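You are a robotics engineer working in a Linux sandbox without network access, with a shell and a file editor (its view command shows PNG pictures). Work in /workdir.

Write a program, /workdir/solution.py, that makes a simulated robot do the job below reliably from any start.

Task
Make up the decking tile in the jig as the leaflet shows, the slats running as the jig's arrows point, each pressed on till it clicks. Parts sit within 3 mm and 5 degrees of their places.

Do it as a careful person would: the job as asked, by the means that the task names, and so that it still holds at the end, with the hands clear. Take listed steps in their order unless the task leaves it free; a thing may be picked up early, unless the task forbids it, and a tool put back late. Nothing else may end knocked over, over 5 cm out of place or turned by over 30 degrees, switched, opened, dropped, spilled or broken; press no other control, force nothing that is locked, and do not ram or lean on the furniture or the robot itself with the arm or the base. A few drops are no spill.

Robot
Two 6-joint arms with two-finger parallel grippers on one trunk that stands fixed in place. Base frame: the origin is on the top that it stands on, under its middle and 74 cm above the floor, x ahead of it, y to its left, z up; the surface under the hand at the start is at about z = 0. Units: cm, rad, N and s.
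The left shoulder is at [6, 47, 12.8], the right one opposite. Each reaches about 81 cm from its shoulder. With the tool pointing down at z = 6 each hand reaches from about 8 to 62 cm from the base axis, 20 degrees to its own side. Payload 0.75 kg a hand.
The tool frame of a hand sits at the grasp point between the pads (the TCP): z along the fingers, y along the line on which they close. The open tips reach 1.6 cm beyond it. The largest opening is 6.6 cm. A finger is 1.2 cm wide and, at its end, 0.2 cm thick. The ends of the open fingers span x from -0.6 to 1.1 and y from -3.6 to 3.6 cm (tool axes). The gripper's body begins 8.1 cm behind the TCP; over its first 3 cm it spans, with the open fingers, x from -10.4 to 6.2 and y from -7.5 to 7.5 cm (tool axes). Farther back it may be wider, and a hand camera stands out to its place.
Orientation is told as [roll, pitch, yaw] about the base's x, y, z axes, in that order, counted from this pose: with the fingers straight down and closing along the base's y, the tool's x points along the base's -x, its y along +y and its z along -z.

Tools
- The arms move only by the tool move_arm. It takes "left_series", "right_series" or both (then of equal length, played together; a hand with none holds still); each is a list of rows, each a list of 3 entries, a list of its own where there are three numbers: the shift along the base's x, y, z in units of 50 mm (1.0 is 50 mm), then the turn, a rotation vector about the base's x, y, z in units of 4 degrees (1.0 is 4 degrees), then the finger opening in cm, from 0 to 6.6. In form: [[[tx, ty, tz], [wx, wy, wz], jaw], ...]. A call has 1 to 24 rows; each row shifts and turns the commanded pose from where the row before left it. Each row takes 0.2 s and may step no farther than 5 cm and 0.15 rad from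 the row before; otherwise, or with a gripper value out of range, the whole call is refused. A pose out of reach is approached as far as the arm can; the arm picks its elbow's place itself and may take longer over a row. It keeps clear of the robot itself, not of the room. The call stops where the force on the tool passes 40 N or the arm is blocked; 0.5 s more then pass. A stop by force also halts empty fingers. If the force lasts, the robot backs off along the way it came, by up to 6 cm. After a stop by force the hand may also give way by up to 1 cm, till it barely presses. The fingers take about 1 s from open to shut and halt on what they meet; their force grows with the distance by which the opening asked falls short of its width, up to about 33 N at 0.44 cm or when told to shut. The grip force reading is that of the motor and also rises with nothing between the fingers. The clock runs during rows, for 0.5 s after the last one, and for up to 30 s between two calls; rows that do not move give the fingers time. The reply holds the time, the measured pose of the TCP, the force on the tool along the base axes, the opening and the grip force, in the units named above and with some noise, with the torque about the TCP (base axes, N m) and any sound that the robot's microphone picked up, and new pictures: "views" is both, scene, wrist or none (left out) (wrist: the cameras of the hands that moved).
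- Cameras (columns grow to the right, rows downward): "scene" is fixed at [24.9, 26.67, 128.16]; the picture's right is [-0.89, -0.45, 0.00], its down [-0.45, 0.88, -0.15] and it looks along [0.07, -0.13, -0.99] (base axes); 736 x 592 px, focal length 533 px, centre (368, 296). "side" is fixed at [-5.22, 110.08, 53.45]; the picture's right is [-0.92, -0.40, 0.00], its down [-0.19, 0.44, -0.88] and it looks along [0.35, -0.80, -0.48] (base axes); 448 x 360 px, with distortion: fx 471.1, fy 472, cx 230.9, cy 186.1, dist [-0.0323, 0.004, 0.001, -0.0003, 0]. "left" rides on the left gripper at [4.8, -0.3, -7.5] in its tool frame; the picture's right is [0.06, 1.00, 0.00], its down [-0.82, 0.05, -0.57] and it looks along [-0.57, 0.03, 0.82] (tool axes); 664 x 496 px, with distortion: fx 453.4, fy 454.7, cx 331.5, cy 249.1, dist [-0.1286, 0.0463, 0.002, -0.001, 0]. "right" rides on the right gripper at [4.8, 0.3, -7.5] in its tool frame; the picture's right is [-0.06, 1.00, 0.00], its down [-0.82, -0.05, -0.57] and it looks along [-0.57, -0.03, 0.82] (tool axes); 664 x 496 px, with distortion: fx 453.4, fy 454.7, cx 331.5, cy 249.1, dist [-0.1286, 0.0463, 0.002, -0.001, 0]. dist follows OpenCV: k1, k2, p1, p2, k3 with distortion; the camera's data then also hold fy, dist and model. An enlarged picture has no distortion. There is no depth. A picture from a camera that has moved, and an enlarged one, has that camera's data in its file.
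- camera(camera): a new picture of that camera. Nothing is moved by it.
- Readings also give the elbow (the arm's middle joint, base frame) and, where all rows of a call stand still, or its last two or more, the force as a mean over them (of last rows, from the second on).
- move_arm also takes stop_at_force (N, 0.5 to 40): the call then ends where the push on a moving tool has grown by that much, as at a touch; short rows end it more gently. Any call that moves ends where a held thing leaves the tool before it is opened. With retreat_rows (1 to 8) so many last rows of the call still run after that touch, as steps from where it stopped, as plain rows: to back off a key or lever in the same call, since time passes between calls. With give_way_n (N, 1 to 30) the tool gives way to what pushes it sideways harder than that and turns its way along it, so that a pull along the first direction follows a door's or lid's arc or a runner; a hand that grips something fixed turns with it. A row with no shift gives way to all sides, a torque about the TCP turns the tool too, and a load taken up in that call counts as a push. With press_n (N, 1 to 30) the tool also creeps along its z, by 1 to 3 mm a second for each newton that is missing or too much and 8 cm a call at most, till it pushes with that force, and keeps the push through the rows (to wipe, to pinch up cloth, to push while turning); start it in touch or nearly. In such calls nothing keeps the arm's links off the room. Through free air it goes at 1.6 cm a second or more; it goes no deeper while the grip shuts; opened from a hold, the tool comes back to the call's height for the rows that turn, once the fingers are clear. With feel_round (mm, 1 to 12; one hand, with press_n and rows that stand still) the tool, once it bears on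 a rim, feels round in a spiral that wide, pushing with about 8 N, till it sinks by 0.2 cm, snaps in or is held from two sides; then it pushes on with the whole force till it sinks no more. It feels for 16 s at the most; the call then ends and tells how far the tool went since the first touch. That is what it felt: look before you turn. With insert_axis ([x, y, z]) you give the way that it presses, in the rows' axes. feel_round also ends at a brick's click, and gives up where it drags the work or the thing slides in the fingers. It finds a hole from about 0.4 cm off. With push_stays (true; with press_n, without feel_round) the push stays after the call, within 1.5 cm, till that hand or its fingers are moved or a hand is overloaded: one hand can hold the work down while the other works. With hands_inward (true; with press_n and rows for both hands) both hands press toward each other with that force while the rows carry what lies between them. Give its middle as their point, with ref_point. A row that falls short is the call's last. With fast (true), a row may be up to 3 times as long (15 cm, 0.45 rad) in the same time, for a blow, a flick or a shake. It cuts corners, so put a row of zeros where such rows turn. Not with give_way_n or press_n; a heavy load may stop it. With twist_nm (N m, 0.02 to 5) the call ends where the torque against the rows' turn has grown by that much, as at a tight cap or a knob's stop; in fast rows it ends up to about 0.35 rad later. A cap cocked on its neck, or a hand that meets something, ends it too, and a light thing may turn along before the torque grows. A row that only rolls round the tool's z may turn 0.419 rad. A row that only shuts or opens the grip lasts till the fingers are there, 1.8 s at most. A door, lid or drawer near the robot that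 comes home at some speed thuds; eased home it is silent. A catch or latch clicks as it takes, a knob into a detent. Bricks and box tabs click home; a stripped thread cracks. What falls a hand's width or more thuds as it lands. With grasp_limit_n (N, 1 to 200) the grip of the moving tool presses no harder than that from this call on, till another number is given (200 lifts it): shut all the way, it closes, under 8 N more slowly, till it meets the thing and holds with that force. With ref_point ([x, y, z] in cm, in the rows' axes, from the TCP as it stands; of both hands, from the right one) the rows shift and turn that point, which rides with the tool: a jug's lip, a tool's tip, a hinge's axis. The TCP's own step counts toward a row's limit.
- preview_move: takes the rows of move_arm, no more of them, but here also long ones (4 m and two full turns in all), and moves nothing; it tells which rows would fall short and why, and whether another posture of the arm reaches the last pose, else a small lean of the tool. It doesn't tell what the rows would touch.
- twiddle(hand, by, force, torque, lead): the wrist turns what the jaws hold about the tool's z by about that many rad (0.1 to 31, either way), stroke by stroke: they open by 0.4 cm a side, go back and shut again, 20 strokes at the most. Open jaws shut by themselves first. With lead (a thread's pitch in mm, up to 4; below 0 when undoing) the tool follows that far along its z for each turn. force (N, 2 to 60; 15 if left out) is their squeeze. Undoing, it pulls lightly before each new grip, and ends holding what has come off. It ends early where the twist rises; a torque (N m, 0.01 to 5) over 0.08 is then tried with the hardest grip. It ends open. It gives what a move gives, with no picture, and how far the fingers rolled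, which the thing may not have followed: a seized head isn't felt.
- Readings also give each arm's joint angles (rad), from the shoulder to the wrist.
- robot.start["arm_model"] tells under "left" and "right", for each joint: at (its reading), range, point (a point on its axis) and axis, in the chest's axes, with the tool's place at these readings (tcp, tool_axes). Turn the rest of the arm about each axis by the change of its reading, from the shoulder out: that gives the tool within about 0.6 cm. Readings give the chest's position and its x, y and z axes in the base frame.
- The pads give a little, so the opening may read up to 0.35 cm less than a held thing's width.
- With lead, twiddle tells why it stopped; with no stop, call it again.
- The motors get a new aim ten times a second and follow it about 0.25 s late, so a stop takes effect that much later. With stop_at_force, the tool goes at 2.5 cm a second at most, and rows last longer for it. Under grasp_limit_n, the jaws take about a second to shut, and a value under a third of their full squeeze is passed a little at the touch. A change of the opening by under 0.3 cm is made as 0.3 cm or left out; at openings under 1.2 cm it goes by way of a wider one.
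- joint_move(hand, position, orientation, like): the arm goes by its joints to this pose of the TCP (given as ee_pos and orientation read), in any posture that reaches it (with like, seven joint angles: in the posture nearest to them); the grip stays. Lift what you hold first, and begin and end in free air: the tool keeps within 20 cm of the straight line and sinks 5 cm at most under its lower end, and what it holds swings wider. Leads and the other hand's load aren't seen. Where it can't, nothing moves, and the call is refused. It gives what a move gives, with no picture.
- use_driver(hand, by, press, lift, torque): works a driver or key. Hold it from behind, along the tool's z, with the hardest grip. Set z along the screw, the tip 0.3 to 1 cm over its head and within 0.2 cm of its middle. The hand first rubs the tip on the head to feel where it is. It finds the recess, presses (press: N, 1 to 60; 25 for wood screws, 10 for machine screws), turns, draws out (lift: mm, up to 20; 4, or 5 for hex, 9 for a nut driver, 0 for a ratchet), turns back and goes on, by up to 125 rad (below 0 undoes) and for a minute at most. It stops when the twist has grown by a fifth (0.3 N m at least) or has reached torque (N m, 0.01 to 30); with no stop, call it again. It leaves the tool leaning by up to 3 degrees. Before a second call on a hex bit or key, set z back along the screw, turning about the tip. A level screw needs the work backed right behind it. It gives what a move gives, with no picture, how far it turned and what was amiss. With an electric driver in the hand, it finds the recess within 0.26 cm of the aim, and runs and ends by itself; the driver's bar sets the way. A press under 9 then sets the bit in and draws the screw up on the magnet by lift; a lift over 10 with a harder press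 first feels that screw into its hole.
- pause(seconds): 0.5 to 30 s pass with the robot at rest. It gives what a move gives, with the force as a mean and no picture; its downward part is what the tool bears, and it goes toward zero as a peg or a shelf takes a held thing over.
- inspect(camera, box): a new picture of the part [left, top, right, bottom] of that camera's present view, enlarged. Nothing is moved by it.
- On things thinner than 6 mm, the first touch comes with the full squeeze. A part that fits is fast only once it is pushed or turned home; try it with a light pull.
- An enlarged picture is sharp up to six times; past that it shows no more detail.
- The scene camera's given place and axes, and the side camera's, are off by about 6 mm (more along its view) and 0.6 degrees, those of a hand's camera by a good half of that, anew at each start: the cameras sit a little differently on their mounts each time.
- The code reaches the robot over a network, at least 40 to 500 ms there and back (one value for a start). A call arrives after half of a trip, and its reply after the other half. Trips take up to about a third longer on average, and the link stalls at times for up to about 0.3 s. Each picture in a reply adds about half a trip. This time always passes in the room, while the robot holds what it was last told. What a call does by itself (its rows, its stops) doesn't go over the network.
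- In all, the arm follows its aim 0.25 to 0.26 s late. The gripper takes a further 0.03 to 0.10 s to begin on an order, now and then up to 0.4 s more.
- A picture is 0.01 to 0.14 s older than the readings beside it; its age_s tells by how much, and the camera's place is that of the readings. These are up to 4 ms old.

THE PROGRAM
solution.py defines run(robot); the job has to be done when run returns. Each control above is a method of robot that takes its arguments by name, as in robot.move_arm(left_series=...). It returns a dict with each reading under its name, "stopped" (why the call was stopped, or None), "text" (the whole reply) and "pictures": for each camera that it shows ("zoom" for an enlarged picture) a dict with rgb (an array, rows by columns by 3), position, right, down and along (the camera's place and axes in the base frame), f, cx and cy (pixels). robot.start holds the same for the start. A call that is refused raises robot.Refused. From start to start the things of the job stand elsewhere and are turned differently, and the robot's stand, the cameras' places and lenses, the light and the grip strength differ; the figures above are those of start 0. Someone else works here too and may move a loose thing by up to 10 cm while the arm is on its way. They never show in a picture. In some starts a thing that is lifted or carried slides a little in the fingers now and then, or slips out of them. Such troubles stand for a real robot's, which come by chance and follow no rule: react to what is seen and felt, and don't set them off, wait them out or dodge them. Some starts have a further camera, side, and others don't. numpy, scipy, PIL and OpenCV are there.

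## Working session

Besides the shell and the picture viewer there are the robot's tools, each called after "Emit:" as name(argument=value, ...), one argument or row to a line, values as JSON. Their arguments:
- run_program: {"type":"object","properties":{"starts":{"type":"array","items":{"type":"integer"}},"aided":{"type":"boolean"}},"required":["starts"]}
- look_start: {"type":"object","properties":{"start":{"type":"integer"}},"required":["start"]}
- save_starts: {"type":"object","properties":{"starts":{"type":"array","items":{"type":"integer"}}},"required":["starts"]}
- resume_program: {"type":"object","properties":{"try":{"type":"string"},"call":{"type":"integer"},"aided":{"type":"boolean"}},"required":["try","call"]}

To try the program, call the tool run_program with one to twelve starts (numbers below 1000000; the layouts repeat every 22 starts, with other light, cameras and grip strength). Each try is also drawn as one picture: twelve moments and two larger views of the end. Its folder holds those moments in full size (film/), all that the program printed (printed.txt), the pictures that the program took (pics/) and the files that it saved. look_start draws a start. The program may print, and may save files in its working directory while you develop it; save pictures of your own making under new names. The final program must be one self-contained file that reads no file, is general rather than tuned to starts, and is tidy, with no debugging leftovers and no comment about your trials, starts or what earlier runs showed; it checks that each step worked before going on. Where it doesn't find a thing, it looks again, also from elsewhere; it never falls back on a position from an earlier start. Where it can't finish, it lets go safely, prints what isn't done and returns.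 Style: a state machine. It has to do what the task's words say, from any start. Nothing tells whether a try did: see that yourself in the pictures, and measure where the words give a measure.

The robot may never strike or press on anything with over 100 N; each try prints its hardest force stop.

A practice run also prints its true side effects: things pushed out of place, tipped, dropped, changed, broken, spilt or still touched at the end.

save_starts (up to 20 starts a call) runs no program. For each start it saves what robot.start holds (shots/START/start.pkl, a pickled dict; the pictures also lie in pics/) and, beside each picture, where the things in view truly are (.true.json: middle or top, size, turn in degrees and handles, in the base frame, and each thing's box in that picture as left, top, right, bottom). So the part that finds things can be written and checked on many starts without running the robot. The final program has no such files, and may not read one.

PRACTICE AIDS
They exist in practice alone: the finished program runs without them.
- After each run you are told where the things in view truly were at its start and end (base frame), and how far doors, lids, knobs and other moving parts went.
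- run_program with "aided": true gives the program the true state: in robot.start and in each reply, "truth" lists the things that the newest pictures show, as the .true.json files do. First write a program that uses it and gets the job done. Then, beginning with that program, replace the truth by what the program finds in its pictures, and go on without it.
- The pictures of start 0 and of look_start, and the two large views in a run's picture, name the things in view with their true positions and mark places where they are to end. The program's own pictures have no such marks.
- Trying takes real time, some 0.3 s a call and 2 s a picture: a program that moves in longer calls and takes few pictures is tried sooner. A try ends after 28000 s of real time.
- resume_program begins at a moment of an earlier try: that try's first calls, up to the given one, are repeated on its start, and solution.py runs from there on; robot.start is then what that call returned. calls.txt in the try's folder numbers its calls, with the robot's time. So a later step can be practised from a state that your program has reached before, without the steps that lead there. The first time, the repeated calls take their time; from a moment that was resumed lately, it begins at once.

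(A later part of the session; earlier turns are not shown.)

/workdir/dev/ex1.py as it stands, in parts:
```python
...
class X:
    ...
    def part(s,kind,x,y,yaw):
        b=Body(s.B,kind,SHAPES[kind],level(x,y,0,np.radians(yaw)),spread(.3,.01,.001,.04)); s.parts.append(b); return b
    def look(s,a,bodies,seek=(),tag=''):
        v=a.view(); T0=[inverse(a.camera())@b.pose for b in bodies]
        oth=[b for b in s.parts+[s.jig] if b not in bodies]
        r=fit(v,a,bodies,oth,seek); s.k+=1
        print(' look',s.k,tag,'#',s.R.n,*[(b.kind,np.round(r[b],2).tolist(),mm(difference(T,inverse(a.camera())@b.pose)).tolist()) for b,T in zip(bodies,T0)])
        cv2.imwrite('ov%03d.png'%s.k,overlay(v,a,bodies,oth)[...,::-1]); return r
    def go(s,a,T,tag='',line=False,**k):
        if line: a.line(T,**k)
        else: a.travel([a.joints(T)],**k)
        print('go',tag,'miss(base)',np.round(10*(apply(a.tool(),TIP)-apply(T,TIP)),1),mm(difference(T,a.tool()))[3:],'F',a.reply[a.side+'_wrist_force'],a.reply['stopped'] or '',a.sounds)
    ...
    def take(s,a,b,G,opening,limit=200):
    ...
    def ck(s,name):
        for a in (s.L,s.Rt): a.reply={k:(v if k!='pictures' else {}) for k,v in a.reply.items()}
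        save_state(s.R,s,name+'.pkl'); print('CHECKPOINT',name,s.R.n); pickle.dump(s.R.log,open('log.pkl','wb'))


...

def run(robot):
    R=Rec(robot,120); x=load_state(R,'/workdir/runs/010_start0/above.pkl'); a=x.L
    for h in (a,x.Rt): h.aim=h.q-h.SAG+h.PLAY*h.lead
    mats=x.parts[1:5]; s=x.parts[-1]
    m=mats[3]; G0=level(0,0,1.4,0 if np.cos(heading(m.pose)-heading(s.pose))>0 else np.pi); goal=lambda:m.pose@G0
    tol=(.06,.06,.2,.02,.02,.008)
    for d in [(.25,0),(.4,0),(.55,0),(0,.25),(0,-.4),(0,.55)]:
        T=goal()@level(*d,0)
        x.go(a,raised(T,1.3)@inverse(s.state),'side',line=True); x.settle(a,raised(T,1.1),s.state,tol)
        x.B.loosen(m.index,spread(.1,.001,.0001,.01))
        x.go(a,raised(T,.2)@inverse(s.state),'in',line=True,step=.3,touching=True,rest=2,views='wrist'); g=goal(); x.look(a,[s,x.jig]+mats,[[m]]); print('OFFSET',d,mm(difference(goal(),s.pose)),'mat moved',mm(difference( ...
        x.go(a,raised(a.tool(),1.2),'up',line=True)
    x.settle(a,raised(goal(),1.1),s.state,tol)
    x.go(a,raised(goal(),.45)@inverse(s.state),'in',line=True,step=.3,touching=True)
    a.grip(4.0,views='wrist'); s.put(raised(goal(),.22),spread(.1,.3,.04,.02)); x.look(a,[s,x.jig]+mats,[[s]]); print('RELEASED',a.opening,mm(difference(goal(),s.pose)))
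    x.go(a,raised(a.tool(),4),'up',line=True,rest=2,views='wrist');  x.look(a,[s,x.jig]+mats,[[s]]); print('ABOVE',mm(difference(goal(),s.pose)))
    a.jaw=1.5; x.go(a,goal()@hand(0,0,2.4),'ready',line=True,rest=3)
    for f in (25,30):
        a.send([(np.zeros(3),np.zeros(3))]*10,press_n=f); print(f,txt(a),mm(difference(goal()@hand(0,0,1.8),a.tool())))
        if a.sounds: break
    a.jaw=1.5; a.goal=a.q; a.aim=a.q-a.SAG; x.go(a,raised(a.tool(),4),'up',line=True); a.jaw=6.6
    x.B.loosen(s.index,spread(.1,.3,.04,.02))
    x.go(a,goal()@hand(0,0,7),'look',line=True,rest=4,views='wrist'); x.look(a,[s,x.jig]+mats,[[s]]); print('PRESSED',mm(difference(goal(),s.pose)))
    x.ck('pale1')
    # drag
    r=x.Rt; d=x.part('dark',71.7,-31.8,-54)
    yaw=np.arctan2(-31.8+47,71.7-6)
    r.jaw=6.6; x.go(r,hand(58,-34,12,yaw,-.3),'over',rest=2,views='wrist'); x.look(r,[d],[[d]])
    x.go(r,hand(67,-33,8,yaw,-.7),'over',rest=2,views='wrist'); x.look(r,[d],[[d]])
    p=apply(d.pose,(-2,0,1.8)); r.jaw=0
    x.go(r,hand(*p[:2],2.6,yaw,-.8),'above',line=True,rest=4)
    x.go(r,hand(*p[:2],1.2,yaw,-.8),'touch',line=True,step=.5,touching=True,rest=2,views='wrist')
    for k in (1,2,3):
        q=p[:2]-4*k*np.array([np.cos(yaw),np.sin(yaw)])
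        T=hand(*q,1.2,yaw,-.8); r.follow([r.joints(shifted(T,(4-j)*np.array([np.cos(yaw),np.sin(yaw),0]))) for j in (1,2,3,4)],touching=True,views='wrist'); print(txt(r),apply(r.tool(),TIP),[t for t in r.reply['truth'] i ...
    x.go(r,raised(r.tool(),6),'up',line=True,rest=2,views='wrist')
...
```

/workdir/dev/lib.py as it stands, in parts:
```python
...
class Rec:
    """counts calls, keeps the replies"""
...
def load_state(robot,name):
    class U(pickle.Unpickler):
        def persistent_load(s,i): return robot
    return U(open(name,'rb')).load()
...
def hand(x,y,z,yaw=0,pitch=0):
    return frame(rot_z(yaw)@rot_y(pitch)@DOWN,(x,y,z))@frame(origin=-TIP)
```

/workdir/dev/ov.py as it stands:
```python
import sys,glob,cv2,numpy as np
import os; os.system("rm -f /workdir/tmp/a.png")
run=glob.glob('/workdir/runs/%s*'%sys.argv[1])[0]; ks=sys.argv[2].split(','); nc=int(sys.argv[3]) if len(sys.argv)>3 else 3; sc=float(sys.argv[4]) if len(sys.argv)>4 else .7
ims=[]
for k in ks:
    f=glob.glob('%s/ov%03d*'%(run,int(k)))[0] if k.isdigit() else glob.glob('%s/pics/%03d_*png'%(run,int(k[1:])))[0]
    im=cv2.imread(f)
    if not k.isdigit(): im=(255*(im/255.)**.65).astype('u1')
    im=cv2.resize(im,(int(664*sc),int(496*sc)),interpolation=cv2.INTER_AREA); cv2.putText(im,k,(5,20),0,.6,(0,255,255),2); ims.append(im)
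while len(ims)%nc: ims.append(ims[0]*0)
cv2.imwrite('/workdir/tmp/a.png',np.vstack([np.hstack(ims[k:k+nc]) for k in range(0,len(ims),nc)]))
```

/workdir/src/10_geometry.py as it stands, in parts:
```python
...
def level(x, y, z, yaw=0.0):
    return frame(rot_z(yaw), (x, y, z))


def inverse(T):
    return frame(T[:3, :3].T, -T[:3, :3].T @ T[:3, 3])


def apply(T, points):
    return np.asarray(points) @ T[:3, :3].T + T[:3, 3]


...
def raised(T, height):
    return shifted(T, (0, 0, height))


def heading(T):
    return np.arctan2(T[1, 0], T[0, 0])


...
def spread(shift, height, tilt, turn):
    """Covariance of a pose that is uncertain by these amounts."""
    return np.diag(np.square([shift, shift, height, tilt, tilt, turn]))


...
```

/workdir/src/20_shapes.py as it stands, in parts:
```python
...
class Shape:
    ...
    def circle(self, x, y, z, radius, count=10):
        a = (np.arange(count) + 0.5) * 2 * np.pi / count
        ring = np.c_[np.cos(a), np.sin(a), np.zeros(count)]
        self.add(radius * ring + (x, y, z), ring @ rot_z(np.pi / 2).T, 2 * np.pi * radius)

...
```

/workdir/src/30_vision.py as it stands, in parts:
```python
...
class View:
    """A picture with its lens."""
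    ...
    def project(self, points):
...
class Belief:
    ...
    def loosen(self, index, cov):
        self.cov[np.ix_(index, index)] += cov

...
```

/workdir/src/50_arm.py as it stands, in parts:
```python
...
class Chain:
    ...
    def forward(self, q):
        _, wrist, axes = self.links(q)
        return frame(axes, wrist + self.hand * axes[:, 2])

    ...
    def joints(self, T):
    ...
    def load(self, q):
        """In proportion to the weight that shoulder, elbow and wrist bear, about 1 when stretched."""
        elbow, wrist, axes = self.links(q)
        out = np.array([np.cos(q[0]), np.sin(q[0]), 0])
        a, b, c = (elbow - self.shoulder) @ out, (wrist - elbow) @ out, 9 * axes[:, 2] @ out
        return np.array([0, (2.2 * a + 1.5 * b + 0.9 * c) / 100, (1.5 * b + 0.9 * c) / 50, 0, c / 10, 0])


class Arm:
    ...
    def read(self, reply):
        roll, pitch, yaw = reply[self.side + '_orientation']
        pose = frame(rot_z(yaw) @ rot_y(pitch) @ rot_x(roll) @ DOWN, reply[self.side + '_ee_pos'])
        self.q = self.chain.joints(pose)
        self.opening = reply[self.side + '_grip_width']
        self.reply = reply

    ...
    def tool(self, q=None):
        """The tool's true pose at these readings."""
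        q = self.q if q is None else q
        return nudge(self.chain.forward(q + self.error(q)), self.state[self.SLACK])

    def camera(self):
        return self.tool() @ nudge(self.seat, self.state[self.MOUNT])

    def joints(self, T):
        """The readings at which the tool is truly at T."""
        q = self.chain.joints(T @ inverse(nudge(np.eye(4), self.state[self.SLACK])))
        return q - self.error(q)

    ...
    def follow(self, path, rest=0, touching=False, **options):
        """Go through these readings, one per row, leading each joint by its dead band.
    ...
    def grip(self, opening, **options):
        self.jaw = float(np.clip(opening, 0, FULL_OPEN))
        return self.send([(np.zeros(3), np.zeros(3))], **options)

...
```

```bash
cd /workdir
python - <<'E'
s=open('dev/ex1.py').read()
s=s[:s.index('def run(')]
s+='''
def run(robot):
    R=Rec(robot,171); x=load_state(R,'/workdir/runs/011_start0/dragged.pkl'); a=x.L; r=x.Rt; d=x.parts[-1]
    for jaw,yaw in ((6.6,-.4),(0,1.17)):
        a.jaw=jaw; x.go(a,hand(25,55,15,yaw),'show',rest=5)
        v=View(robot.start['pictures']['side'] if 'side' in robot.start['pictures'] else R.camera(camera='side')['pictures']['side']); c=v.project(apply(inverse(v.given_pose),apply(a.tool(),(0,0,-9))))
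        p=R.inspect(camera='side',box=[int(c[0]-125),int(c[1]-100),int(c[0]+125),int(c[1]+100)])['pictures']['zoom']
        pickle.dump((p,a.tool(),a.chain.forward(a.q)),open('side%d.pkl'%jaw,'wb'))
    x.go(a,hand(25,50,20),'park')
    for p in (50,55,60):
        x.go(r,hand(66,-47,5,0,-np.radians(p)),'above',rest=1)
        x.go(r,hand(66,-47,.6,0,-np.radians(p)),'low %d'%p,line=True,step=.5,touching=True,rest=2)
        x.go(r,hand(66,-47,5,0,-np.radians(p)),'above',line=True)
    yaw=heading(d.pose)+np.pi/2; u=np.array([np.cos(yaw),np.sin(yaw),0]); yaw-=.15
    p=apply(d.pose,(0,1.8,0))+2.7*u
    x.go(r,hand(*p[:2],4,yaw,-.8),'above',rest=2)
    x.go(r,hand(*p[:2],.75,yaw,-.8),'down',line=True,step=.5,touching=True,rest=2,views='wrist')
    for k in (1,2,3):
        r.follow([r.joints(hand(*(p-(4*k-4+j)*u)[:2],.75,yaw,-.8)) for j in (1,2,3,4)],touching=True,views='wrist'); print(r.reply['right_wrist_force'],apply(r.tool(),TIP),[(t['centre'],t['yaw'],t['tilt']) for t in r.reply['truth'] if t['centre'][0]>52 and t['centre'][1]<-25])
    x.go(r,raised(r.tool(),6),'up',line=True,rest=2,views='wrist')
    e=x.part('dark',68.3,-15.6,32)
    x.take(r,e,hand(-1,0,.75,0,-.7),5.6)
    G=level(50,-52,0,-.3)
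    x.go(r,raised(G,4)@inverse(e.state),'carry',rest=2,views='wrist'); x.B.loosen(e.index,spread(.3,.3,.05,.02)); x.look(r,[e],[[e]])
    x.go(r,G@inverse(e.state),'put',line=True,touching=True,rest=2); r.grip(5.6); e.put(G,spread(.2,.01,.001,.03))
    x.go(r,raised(r.tool(),6),'up',line=True,rest=2,views='wrist'); x.look(r,[e],[[e]])
    x.ck('hooked')
'''
open('dev/ex1.py','w').write(s)
E
```

```text
(no output)
```

Emit:
resume_program(
  try="011_start0",
  call=171,
  aided=true,
)

```text
start 0: the program ran to its end; ended at 436 s after 35 calls; force stops 0; side effects: none; picture: runs/012_start0/film.png
truly, at the start (base frame, cm): corner joiner middle [36.5, 43.6, 0.9], turned -63.0 degrees; tile mat middle [34.1, 58.9, 1.1], turned 76.0 degrees; tile mat middle [16.4, 27.3, 1.1], turned -120.0 degrees; tile mat middle [41.3, 31.1, 1.1], turned 5.0 degrees; tile mat middle [60.2, 47.6, 1.1], turned 56.0 degrees; dark slat middle [25.5, -12.3, 0.9], turned -87.0 degrees; pale slat middle [5.0, -24.4, 0.9], turned -135.0 degrees; dark slat middle [41.1, -32.9, 0.9], turned 91.0 degrees; dark slat middle [68.3, -15.6, 0.9], turned 32.0 degrees; pale slat middle [51.8, -11.8, 0.9], turned -96.0 degrees; dark slat middle [24.0, -26.9, 0.9], turned -71.0 degrees; dark slat middle [33.1, -13.1, 0.9], turned 78.0 degrees; pale slat middle [44.4, -12.2, 0.9], turned -103.0 degrees; dark slat middle [10.1, -5.7, 0.9], turned 66.0 degrees; dark slat middle [71.7, -31.8, 0.9], turned -54.0 degrees; pale slat middle [17.8, 9.5, 0.9], turned 88.0 degrees
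truly, at the end (base frame, cm): corner joiner middle [37.6, 9.9, 1.8], turned -90.0 degrees; tile mat middle [31.3, 16.1, 2.5], turned 90.0 degrees; tile mat middle [31.4, 3.6, 2.5], turned 180.0 degrees; tile mat middle [43.8, 16.2, 2.5], turned 0.0 degrees; tile mat middle [43.8, 3.7, 2.5], turned 90.0 degrees; dark slat middle [25.5, -12.3, 0.9], turned -87.0 degrees; pale slat middle [5.0, -24.4, 0.9], turned -135.0 degrees; dark slat middle [41.1, -32.9, 0.9], turned 91.0 degrees; dark slat middle [67.8, -20.6, 0.9], turned 37.0 degrees; pale slat middle [51.8, -11.8, 0.9], turned -96.0 degrees; dark slat middle [24.0, -26.9, 0.9], turned -71.0 degrees; dark slat middle [33.1, -13.1, 0.9], turned 78.0 degrees; pale slat middle [44.4, -12.2, 0.9], turned -103.0 degrees; dark slat middle [10.1, -5.7, 0.9], turned 66.0 degrees; dark slat middle [63.5, -38.6, 0.9], turned -61.0 degrees; pale slat middle [31.3, 16.1, 3.8], turned 90.0 degrees
ove miss(base) [0.2 6.2 5.4] [-2.05  0.15 -0.16] F [8.4, 1.5, -4.6]  
go above miss(base) [-6.6 11.  -3.1] [-2.79  6.06  0.39] F [0.6, 2.0, 1.7]  
go low 60 miss(base) [ 2.6  5.9 15.8] [-0.51 -1.89 -0.68] F [-14.7, -1.0, 16.6]  
go above miss(base) [0.7 2.3 2.6] [-0.47 -0.18 -0.59] F [1.1, 0.0, -6.7]  
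go above miss(base) [0.9 0.2 0.2] [ 0.05 -0.24  0.21] F [-14.9, -3.4, 0.8]  
go down miss(base) [-1.6 -0.2 -3. ] [-0.08  0.48  0.06] F [-6.0, -1.3, 2.5]  
[14.5, 2.2, -3.0] [ 71.68 -31.99   0.36] [([70.1, -33.2, 0.9], -59.0, 0)]
[11.5, 2.0, -3.2] [ 68.56 -34.32   0.59] [([66.9, -35.9, 0.9], -60.0, 0)]
[10.5, 0.9, -3.4] [ 65.3  -36.69   0.87] [([63.6, -38.6, 0.9], -61.0, 0)]
go up miss(base) [0.1 1.3 0.4] [-0.25 -0.08 -0.08] F [3.9, 0.8, -5.4]  
go over miss(base) [-1.8  0.4 -0.8] [-0.99  0.11 -0.11] F [-11.9, -5.8, -0.1]  
 look 73  # 194 ('dark', [0.19, 32.63], [0.62, 2.83, 0.12, 0.02, -0.01, 1.61])
TRUTH {'name': 'dark slat', 'centre': [68.3, -15.6, 0.9], 'size': [12.0, 3.6, 1.8], 'yaw': 32.0, 'tilt': 0, 'foot_top_z': [0.0, 1.8]}
go over miss(base) [-1.7 -0.6  0.3] [-0.64  0.08 -0.29] F [-11.1, -4.8, -0.8]  
 look 74  # 195 ('dark', [0.21, 33.77], [6.15, 2.6, 0.25, 0.01, -0.06, 0.8])
TRUTH {'name': 'dark slat', 'centre': [68.3, -15.6, 0.9], 'size': [12.0, 3.6, 1.8], 'yaw': 32.0, 'tilt': 0, 'foot_top_z': [0.0, 1.8]}
go over miss(base) [ 0.2 -0.5  0.3] [-0.39 -0.14 -0.02] F [-11.4, -6.0, 0.0]  
 look 75  # 196 ('dark', [0.23, 33.1], [3.95, 2.41, -0.04, 0.01, -0.02, 0.02])
TRUTH {'name': 'dark slat', 'centre': [68.3, -15.6, 0.9], 'size': [12.0, 3.6, 1.8], 'yaw': 32.0, 'tilt': 0, 'foot_top_z': [0.0, 1.8]}
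go down miss(base) [ 1.5 -2.4  0.7] [ 0.11 -0.31  0.44] F [0.7, 0.6, 3.2]  
settle 0.9 calls 3 [-0.9   0.43  0.31 -0.38 -0.79  0.11]
grip 3.46 33.2 None
 look 76 gripped # 201 ('dark', [0.3, 58.54], [-1.19, 10.24, -0.24, 0.03, 0.02, 4.06])
in hand [-1.25 10.39  1.94 -0.05  0.66  3.94]
go lift miss(base) [-1.9  1.6 -7.8] [-0.48  0.87 -0.3 ] F [5.5, 2.8, -5.5]  
 look 77 lifted # 202 ('dark', [0.29, 58.69], [-0.03, -0.06, -0.05, 0.22, -0.06, 0.01])
3.46
go carry miss(base) [188.6 344.3  13.5] [-33.74   0.97 -38.47] F [15.9, 7.6, -2.4]  
 look 78  # 203 ('dark', [0.27, 59.02], [-0.44, 0.83, 0.93, -0.23, 0.29, -0.14])
go put miss(base) [178.1 318.1  72.2] [-32.11  -0.82 -35.08] F [15.2, 6.0, -1.9]  
go up miss(base) [ 3.3  2.7 21.7] [-0.87 -2.39 -0.56] F [3.5, 1.2, -4.5]  
 look 79  # 206 ('dark', [0.0, 0.0], [0.0, 0.0, 0.0, 0.0, 0.0, 0.0])
CHECKPOINT hooked 206
```

```bash
cd /workdir; cut -c1-230 runs/012_start0/printed.txt | head -22; cat > tmp/side.py <<'E'
import sys; sys.path.insert(0,'dev')
from lib import *
ims=[]
for j in (6,0):
    p,T,Tr=pickle.load(open(f'runs/012_start0/side{j}.pkl','rb')); v=View(p); im=cv2.resize((255*(v.rgb/255)**.5).astype('u1'),None,fx=2,fy=2,interpolation=cv2.INTER_CUBIC)
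    for a in range(-12,13,2):
        for z in range(-22,3,2):
            u=v.project(apply(inverse(v.given_pose)@T,(a,0,z) if j else (0,a,z)))*2+.5
            cv2.circle(im,(int(u[0]),int(u[1])),2,(255,255,0) if a==0 or z%10==0 else (0,255,0),-1)
    ims.append(im)
cv2.imwrite('tmp/a.png',np.hstack(ims)[...,::-1])
E
python tmp/side.py
```

```text
go show miss(base) [ 1.1 -1.4  1.1] [-0.61 -0.42  0.09] F [5.7, 2.3, 1.1]  
go show miss(base) [-0.8  0.4  0.8] [ 1.32  0.05 -0.01] F [4.6, 1.7, 2.1]  
go park miss(base) [0.2 2.2 0.1] [-0.99 -0.46 -0.3 ] F [-1.0, 0.8, -4.3]  
go above miss(base) [ 0.5 -4.  -0.1] [-0.12 -0.22  0.57] F [-7.6, -0.9, 3.3]  
go low 50 miss(base) [ 2.8 13.1 15.5] [-2.49 -2.17  0.29] F [-0.4, 0.6, 1.8]  
go above miss(base) [ -4.6  -4.7 -26.9] [ 1.93  1.51 -0.3 ] F [1.3, -0.9, -3.4]  
go above miss(base) [ -2.   -5.2 -10. ] [ 2.02  5.05 -0.27] F [8.8, 0.9, -5.7]  
go low 55 miss(base) [ 0.8  6.4 36.9] [-2.12  1.26  0.41] F [2.9, 1.3, -1.4]  
go above miss(base) [0.2 6.2 5.4] [-2.05  0.15 -0.16] F [8.4, 1.5, -4.6]  
go above miss(base) [-6.6 11.  -3.1] [-2.79  6.06  0.39] F [0.6, 2.0, 1.7]  
go low 60 miss(base) [ 2.6  5.9 15.8] [-0.51 -1.89 -0.68] F [-14.7, -1.0, 16.6]  
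go above miss(base) [0.7 2.3 2.6] [-0.47 -0.18 -0.59] F [1.1, 0.0, -6.7]  
go above miss(base) [0.9 0.2 0.2] [ 0.05 -0.24  0.21] F [-14.9, -3.4, 0.8]  
go down miss(base) [-1.6 -0.2 -3. ] [-0.08  0.48  0.06] F [-6.0, -1.3, 2.5]  
[14.5, 2.2, -3.0] [ 71.68 -31.99   0.36] [([70.1, -33.2, 0.9], -59.0, 0)]
[11.5, 2.0, -3.2] [ 68.56 -34.32   0.59] [([66.9, -35.9, 0.9], -60.0, 0)]
[10.5, 0.9, -3.4] [ 65.3  -36.69   0.87] [([63.6, -38.6, 0.9], -61.0, 0)]
go up miss(base) [0.1 1.3 0.4] [-0.25 -0.08 -0.08] F [3.9, 0.8, -5.4]  
go over miss(base) [-1.8  0.4 -0.8] [-0.99  0.11 -0.11] F [-11.9, -5.8, -0.1]  
 look 73  # 194 ('dark', [0.19, 32.63], [0.62, 2.83, 0.12, 0.02, -0.01, 1.61])
TRUTH {'name': 'dark slat', 'centre': [68.3, -15.6, 0.9], 'size': [12.0, 3.6, 1.8], 'yaw': 32.0, 'tilt': 0, 'foot_top_z': [0.0, 1.8]}
go over miss(base) [-1.7 -0.6  0.3] [-0.64  0.08 -0.29] F [-11.1, -4.8, -0.8]  
```

View /workdir/tmp/a.png

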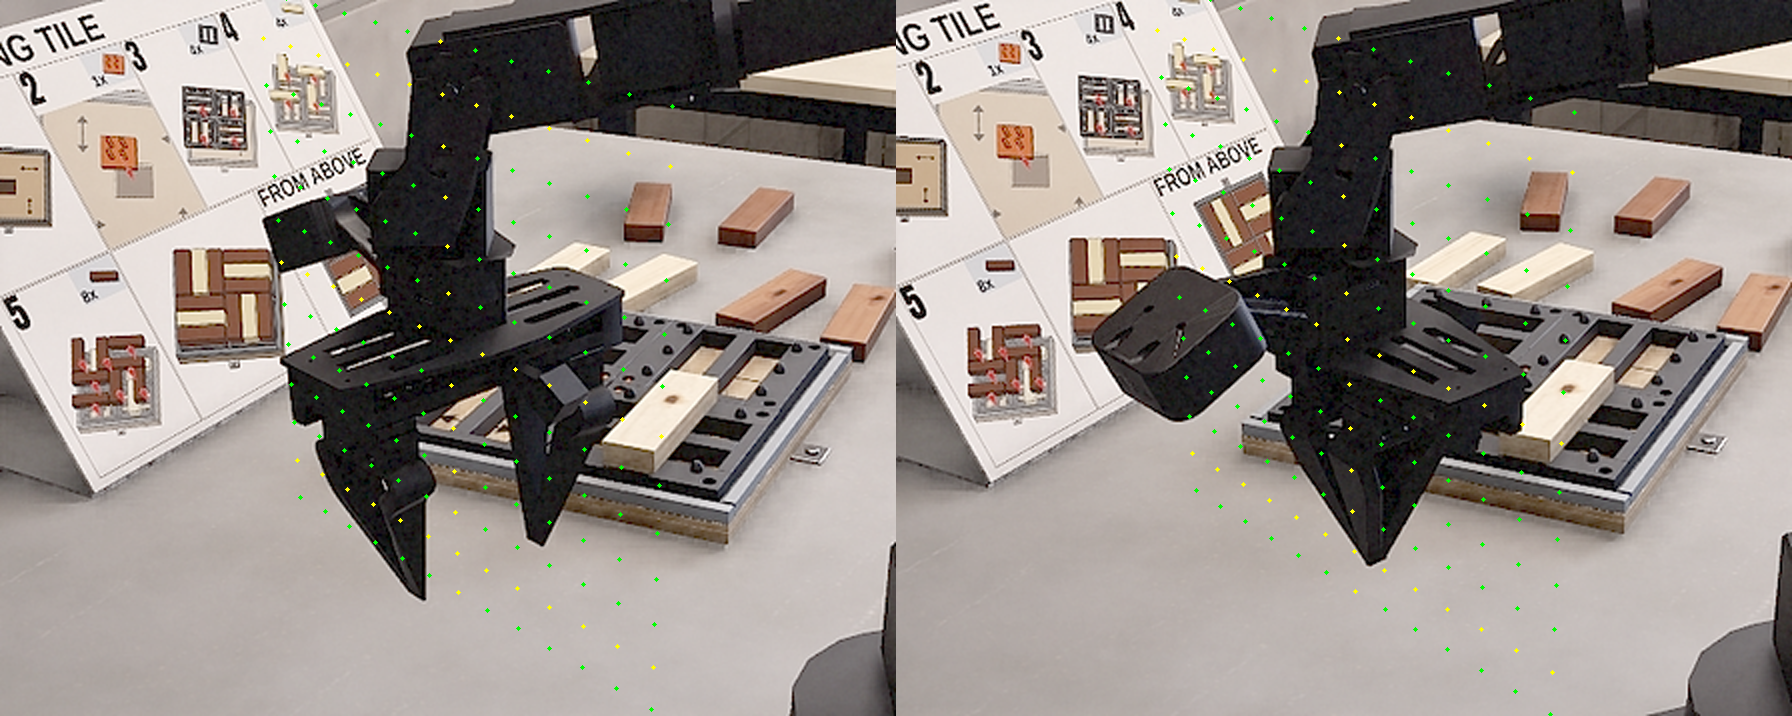

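```bash
cd /workdir; python dev/ov.py 012 73,75,76,77 4 .65;  python -c "
import pickle,numpy as np
for n,name,k,r in pickle.load(open('runs/012_start0/log.pkl','rb')):
    if n in range(177,189) or n in range(201,206): print(n,len(k.get('right_series',[])),r['right_ee_pos'],r['right_joint angles'],[l for l in r['text'].splitlines() if not l.startswith(('left_','right_','chest','time','right joints','stops so'))])
"
```

```text
Traceback (most recent call last):
  File "<string>", line 4, in <module>
    if n in range(177,189) or n in range(201,206): print(n,len(k.get('right_series',[])),r['right_ee_pos'],r['right_joint angles'],[l for l in r['text'].splitlines() if not l.startswith(('left_','right_','chest','time','right joints','stops so'))])
                                                                                         ~^^^^^^^^^^^^^^^^
KeyError: 'right_ee_pos'
```

View /workdir/tmp/a.png

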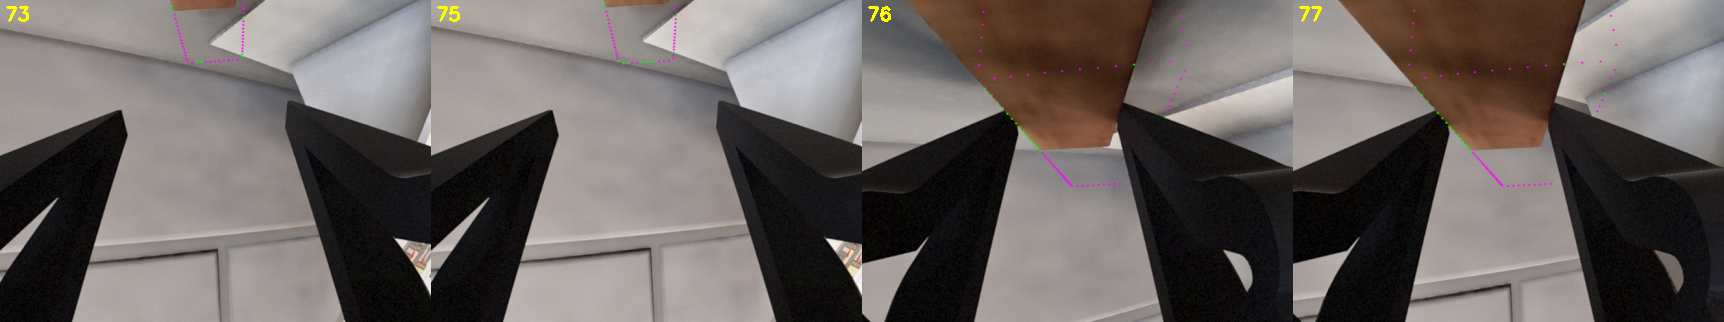

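```bash
cd /workdir; python -c "
import pickle,numpy as np
for n,name,k,r in pickle.load(open('runs/012_start0/log.pkl','rb')):
    if 'right_series' in k and (n<188 or n>192): print(n,len(k.get('right_series',[])),r['right_ee_pos'],r['right_joint angles'],[l for l in r['text'].splitlines() if not l.startswith(('left_','right_','chest','time','right joints','stops so'))],[(t['centre'],t['yaw']) for t in r['truth'] if t['centre'][0]>60 and -25<t['centre'][1]<0] if 'views' in k else '')
"; ls runs/012_start0/pics | tr '\n' ' '
```

```text
179 6 [65.33, -45.63, 7.15] [0.023, 0.476, 0.0, 1.716, 0.007, 0.026, -0.047] [] 
180 11 [64.34, -44.4, 2.84] [0.042, 0.541, 0.0, 1.747, -0.639, -0.014, 0.606] ["right hand out of reach, approached as far as the arm can: row 7 (row 7: the arm can't take that pose from this posture; short by 0.6 cm and 0.035 rad)"] 
181 4 [64.69, -44.9, 4.25] [0.04, 0.518, 0.0, 1.733, -0.648, 0.017, 0.602] ["right hand out of reach, approached as far as the arm can: row 2 (row 2: the arm can't take that pose from this posture; short by 1.7 cm and 0.052 rad)"] 
182 2 [64.92, -44.96, 5.95] [0.038, 0.49, 0.0, 1.731, -0.686, 0.019, 0.642] ["right hand out of reach, approached as far as the arm can: row 1 (row 1: the arm can't take that pose from this posture; short by 1.8 cm and 0.035 rad)"] 
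183 10 [64.16, -45.12, 4.98] [0.03, 0.49, 0.0, 1.766, -0.653, -0.012, 0.614] ["right hand out of reach, approached as far as the arm can: row 4 (row 4: the arm can't take that pose from this posture; short by 0.5 cm and 0.0 rad)"] 
184 1 [64.08, -45.11, 6.19] [0.03, 0.464, 0.0, 1.775, -0.611, -0.014, 0.562] [] 
185 8 [63.41, -44.7, 5.38] [0.035, 0.464, 0.0, 1.799, -0.71, -0.026, 0.67] ["right hand out of reach, approached as far as the arm can: row 2 (row 2: the arm can't take that pose from this posture; short by 1.1 cm and 0.052 rad)"] 
186 11 [64.11, -44.29, 2.47] [0.044, 0.559, 0.0, 1.847, -0.033, -0.291, -0.016] [] 
187 3 [63.97, -44.79, 5.63] [0.035, 0.478, 0.0, 1.834, -0.052, -0.171, 0.0] [] 
193 8 [64.52, -36.03, 8.53] [0.105, 0.487, 0.0, 1.578, -2.445, -0.38, 2.161] [] [([68.3, -15.6, 0.9], 32.0)]
194 9 [66.44, -15.06, 10.49] [0.471, 0.784, 0.0, 0.939, -3.063, -0.689, 2.96] [] [([68.3, -15.6, 0.9], 32.0)]
195 3 [66.46, -15.06, 10.49] [0.471, 0.784, 0.0, 0.937, -3.063, -0.689, 2.96] [] [([68.3, -15.6, 0.9], 32.0)]
196 3 [66.65, -15.03, 10.51] [0.471, 0.789, 0.0, 0.932, -3.068, -0.686, 2.967] [] [([68.3, -15.6, 0.9], 32.0)]
197 8 [66.66, -15.11, 2.83] [0.471, 0.871, 0.0, 1.038, -3.051, -0.496, 2.946] [] 
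198 1 [66.32, -15.01, 2.06] [0.473, 0.873, 0.0, 1.065, -3.028, -0.466, 2.916] [] 
199 1 [66.56, -14.75, 2.71] [0.473, 0.874, 0.0, 1.04, -3.025, -0.485, 2.918] [] 
200 1 [66.55, -14.79, 2.49] [0.473, 0.876, 0.0, 1.045, -3.023, -0.476, 2.918] [] 
201 1 [66.5, -14.89, 2.2] [0.473, 0.878, 0.0, 1.052, -3.033, -0.471, 2.925] [] [([68.3, -15.6, 0.9], 32.0)]
202 6 [66.42, -14.8, 7.43] [0.475, 0.817, 0.0, 0.981, -3.054, -0.618, 2.948] [] [([68.2, -15.4, 6.1], 32.0)]
203 16 [66.84, -16.99, 7.59] [0.443, 0.785, 0.0, 1.033, -3.056, -0.595, 2.964] ['right hand out of reach, approached as far as the arm can: row 1 (row 1: joint 4 at its end (1 is at the shoulder); short by 1.6 cm and 0.07 rad)'] [([68.5, -17.7, 6.3], 30.0)]
204 18 [65.76, -19.67, 9.47] [0.419, 0.663, 0.0, 1.215, -3.068, -0.49, 2.998] ['right hand out of reach, approached as far as the arm can: row 4 (row 4: joint 4 at its end (1 is at the shoulder); short by 0.9 cm and 0.035 rad)'] 
205 1 [65.81, -19.64, 9.61] [0.419, 0.66, 0.0, 1.216, -3.067, -0.487, 2.997] [] 
206 9 [66.17, -19.52, 17.78] [0.414, 0.592, 0.0, 1.079, -3.061, -0.651, 2.995] [] [([67.8, -20.6, 0.9], 37.0)]
216_right.json 216_right.png 219_side.json 219_side.png 220_zoom.json 220_zoom.png 222_side.json 222_side.png 223_zoom.json 223_zoom.png 236_right.json 236_right.png 237_right.json 237_right.png 238_right.json 238_right.png 240_right.json 240_right.png 241_right.json 241_right.png 242_right.json 242_right.png 243_right.json 243_right.png 244_right.json 244_right.png 249_right.json 249_right.png 250_right.json 250_right.png 252_right.json 252_right.png 255_right.json 255_right.png 
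```

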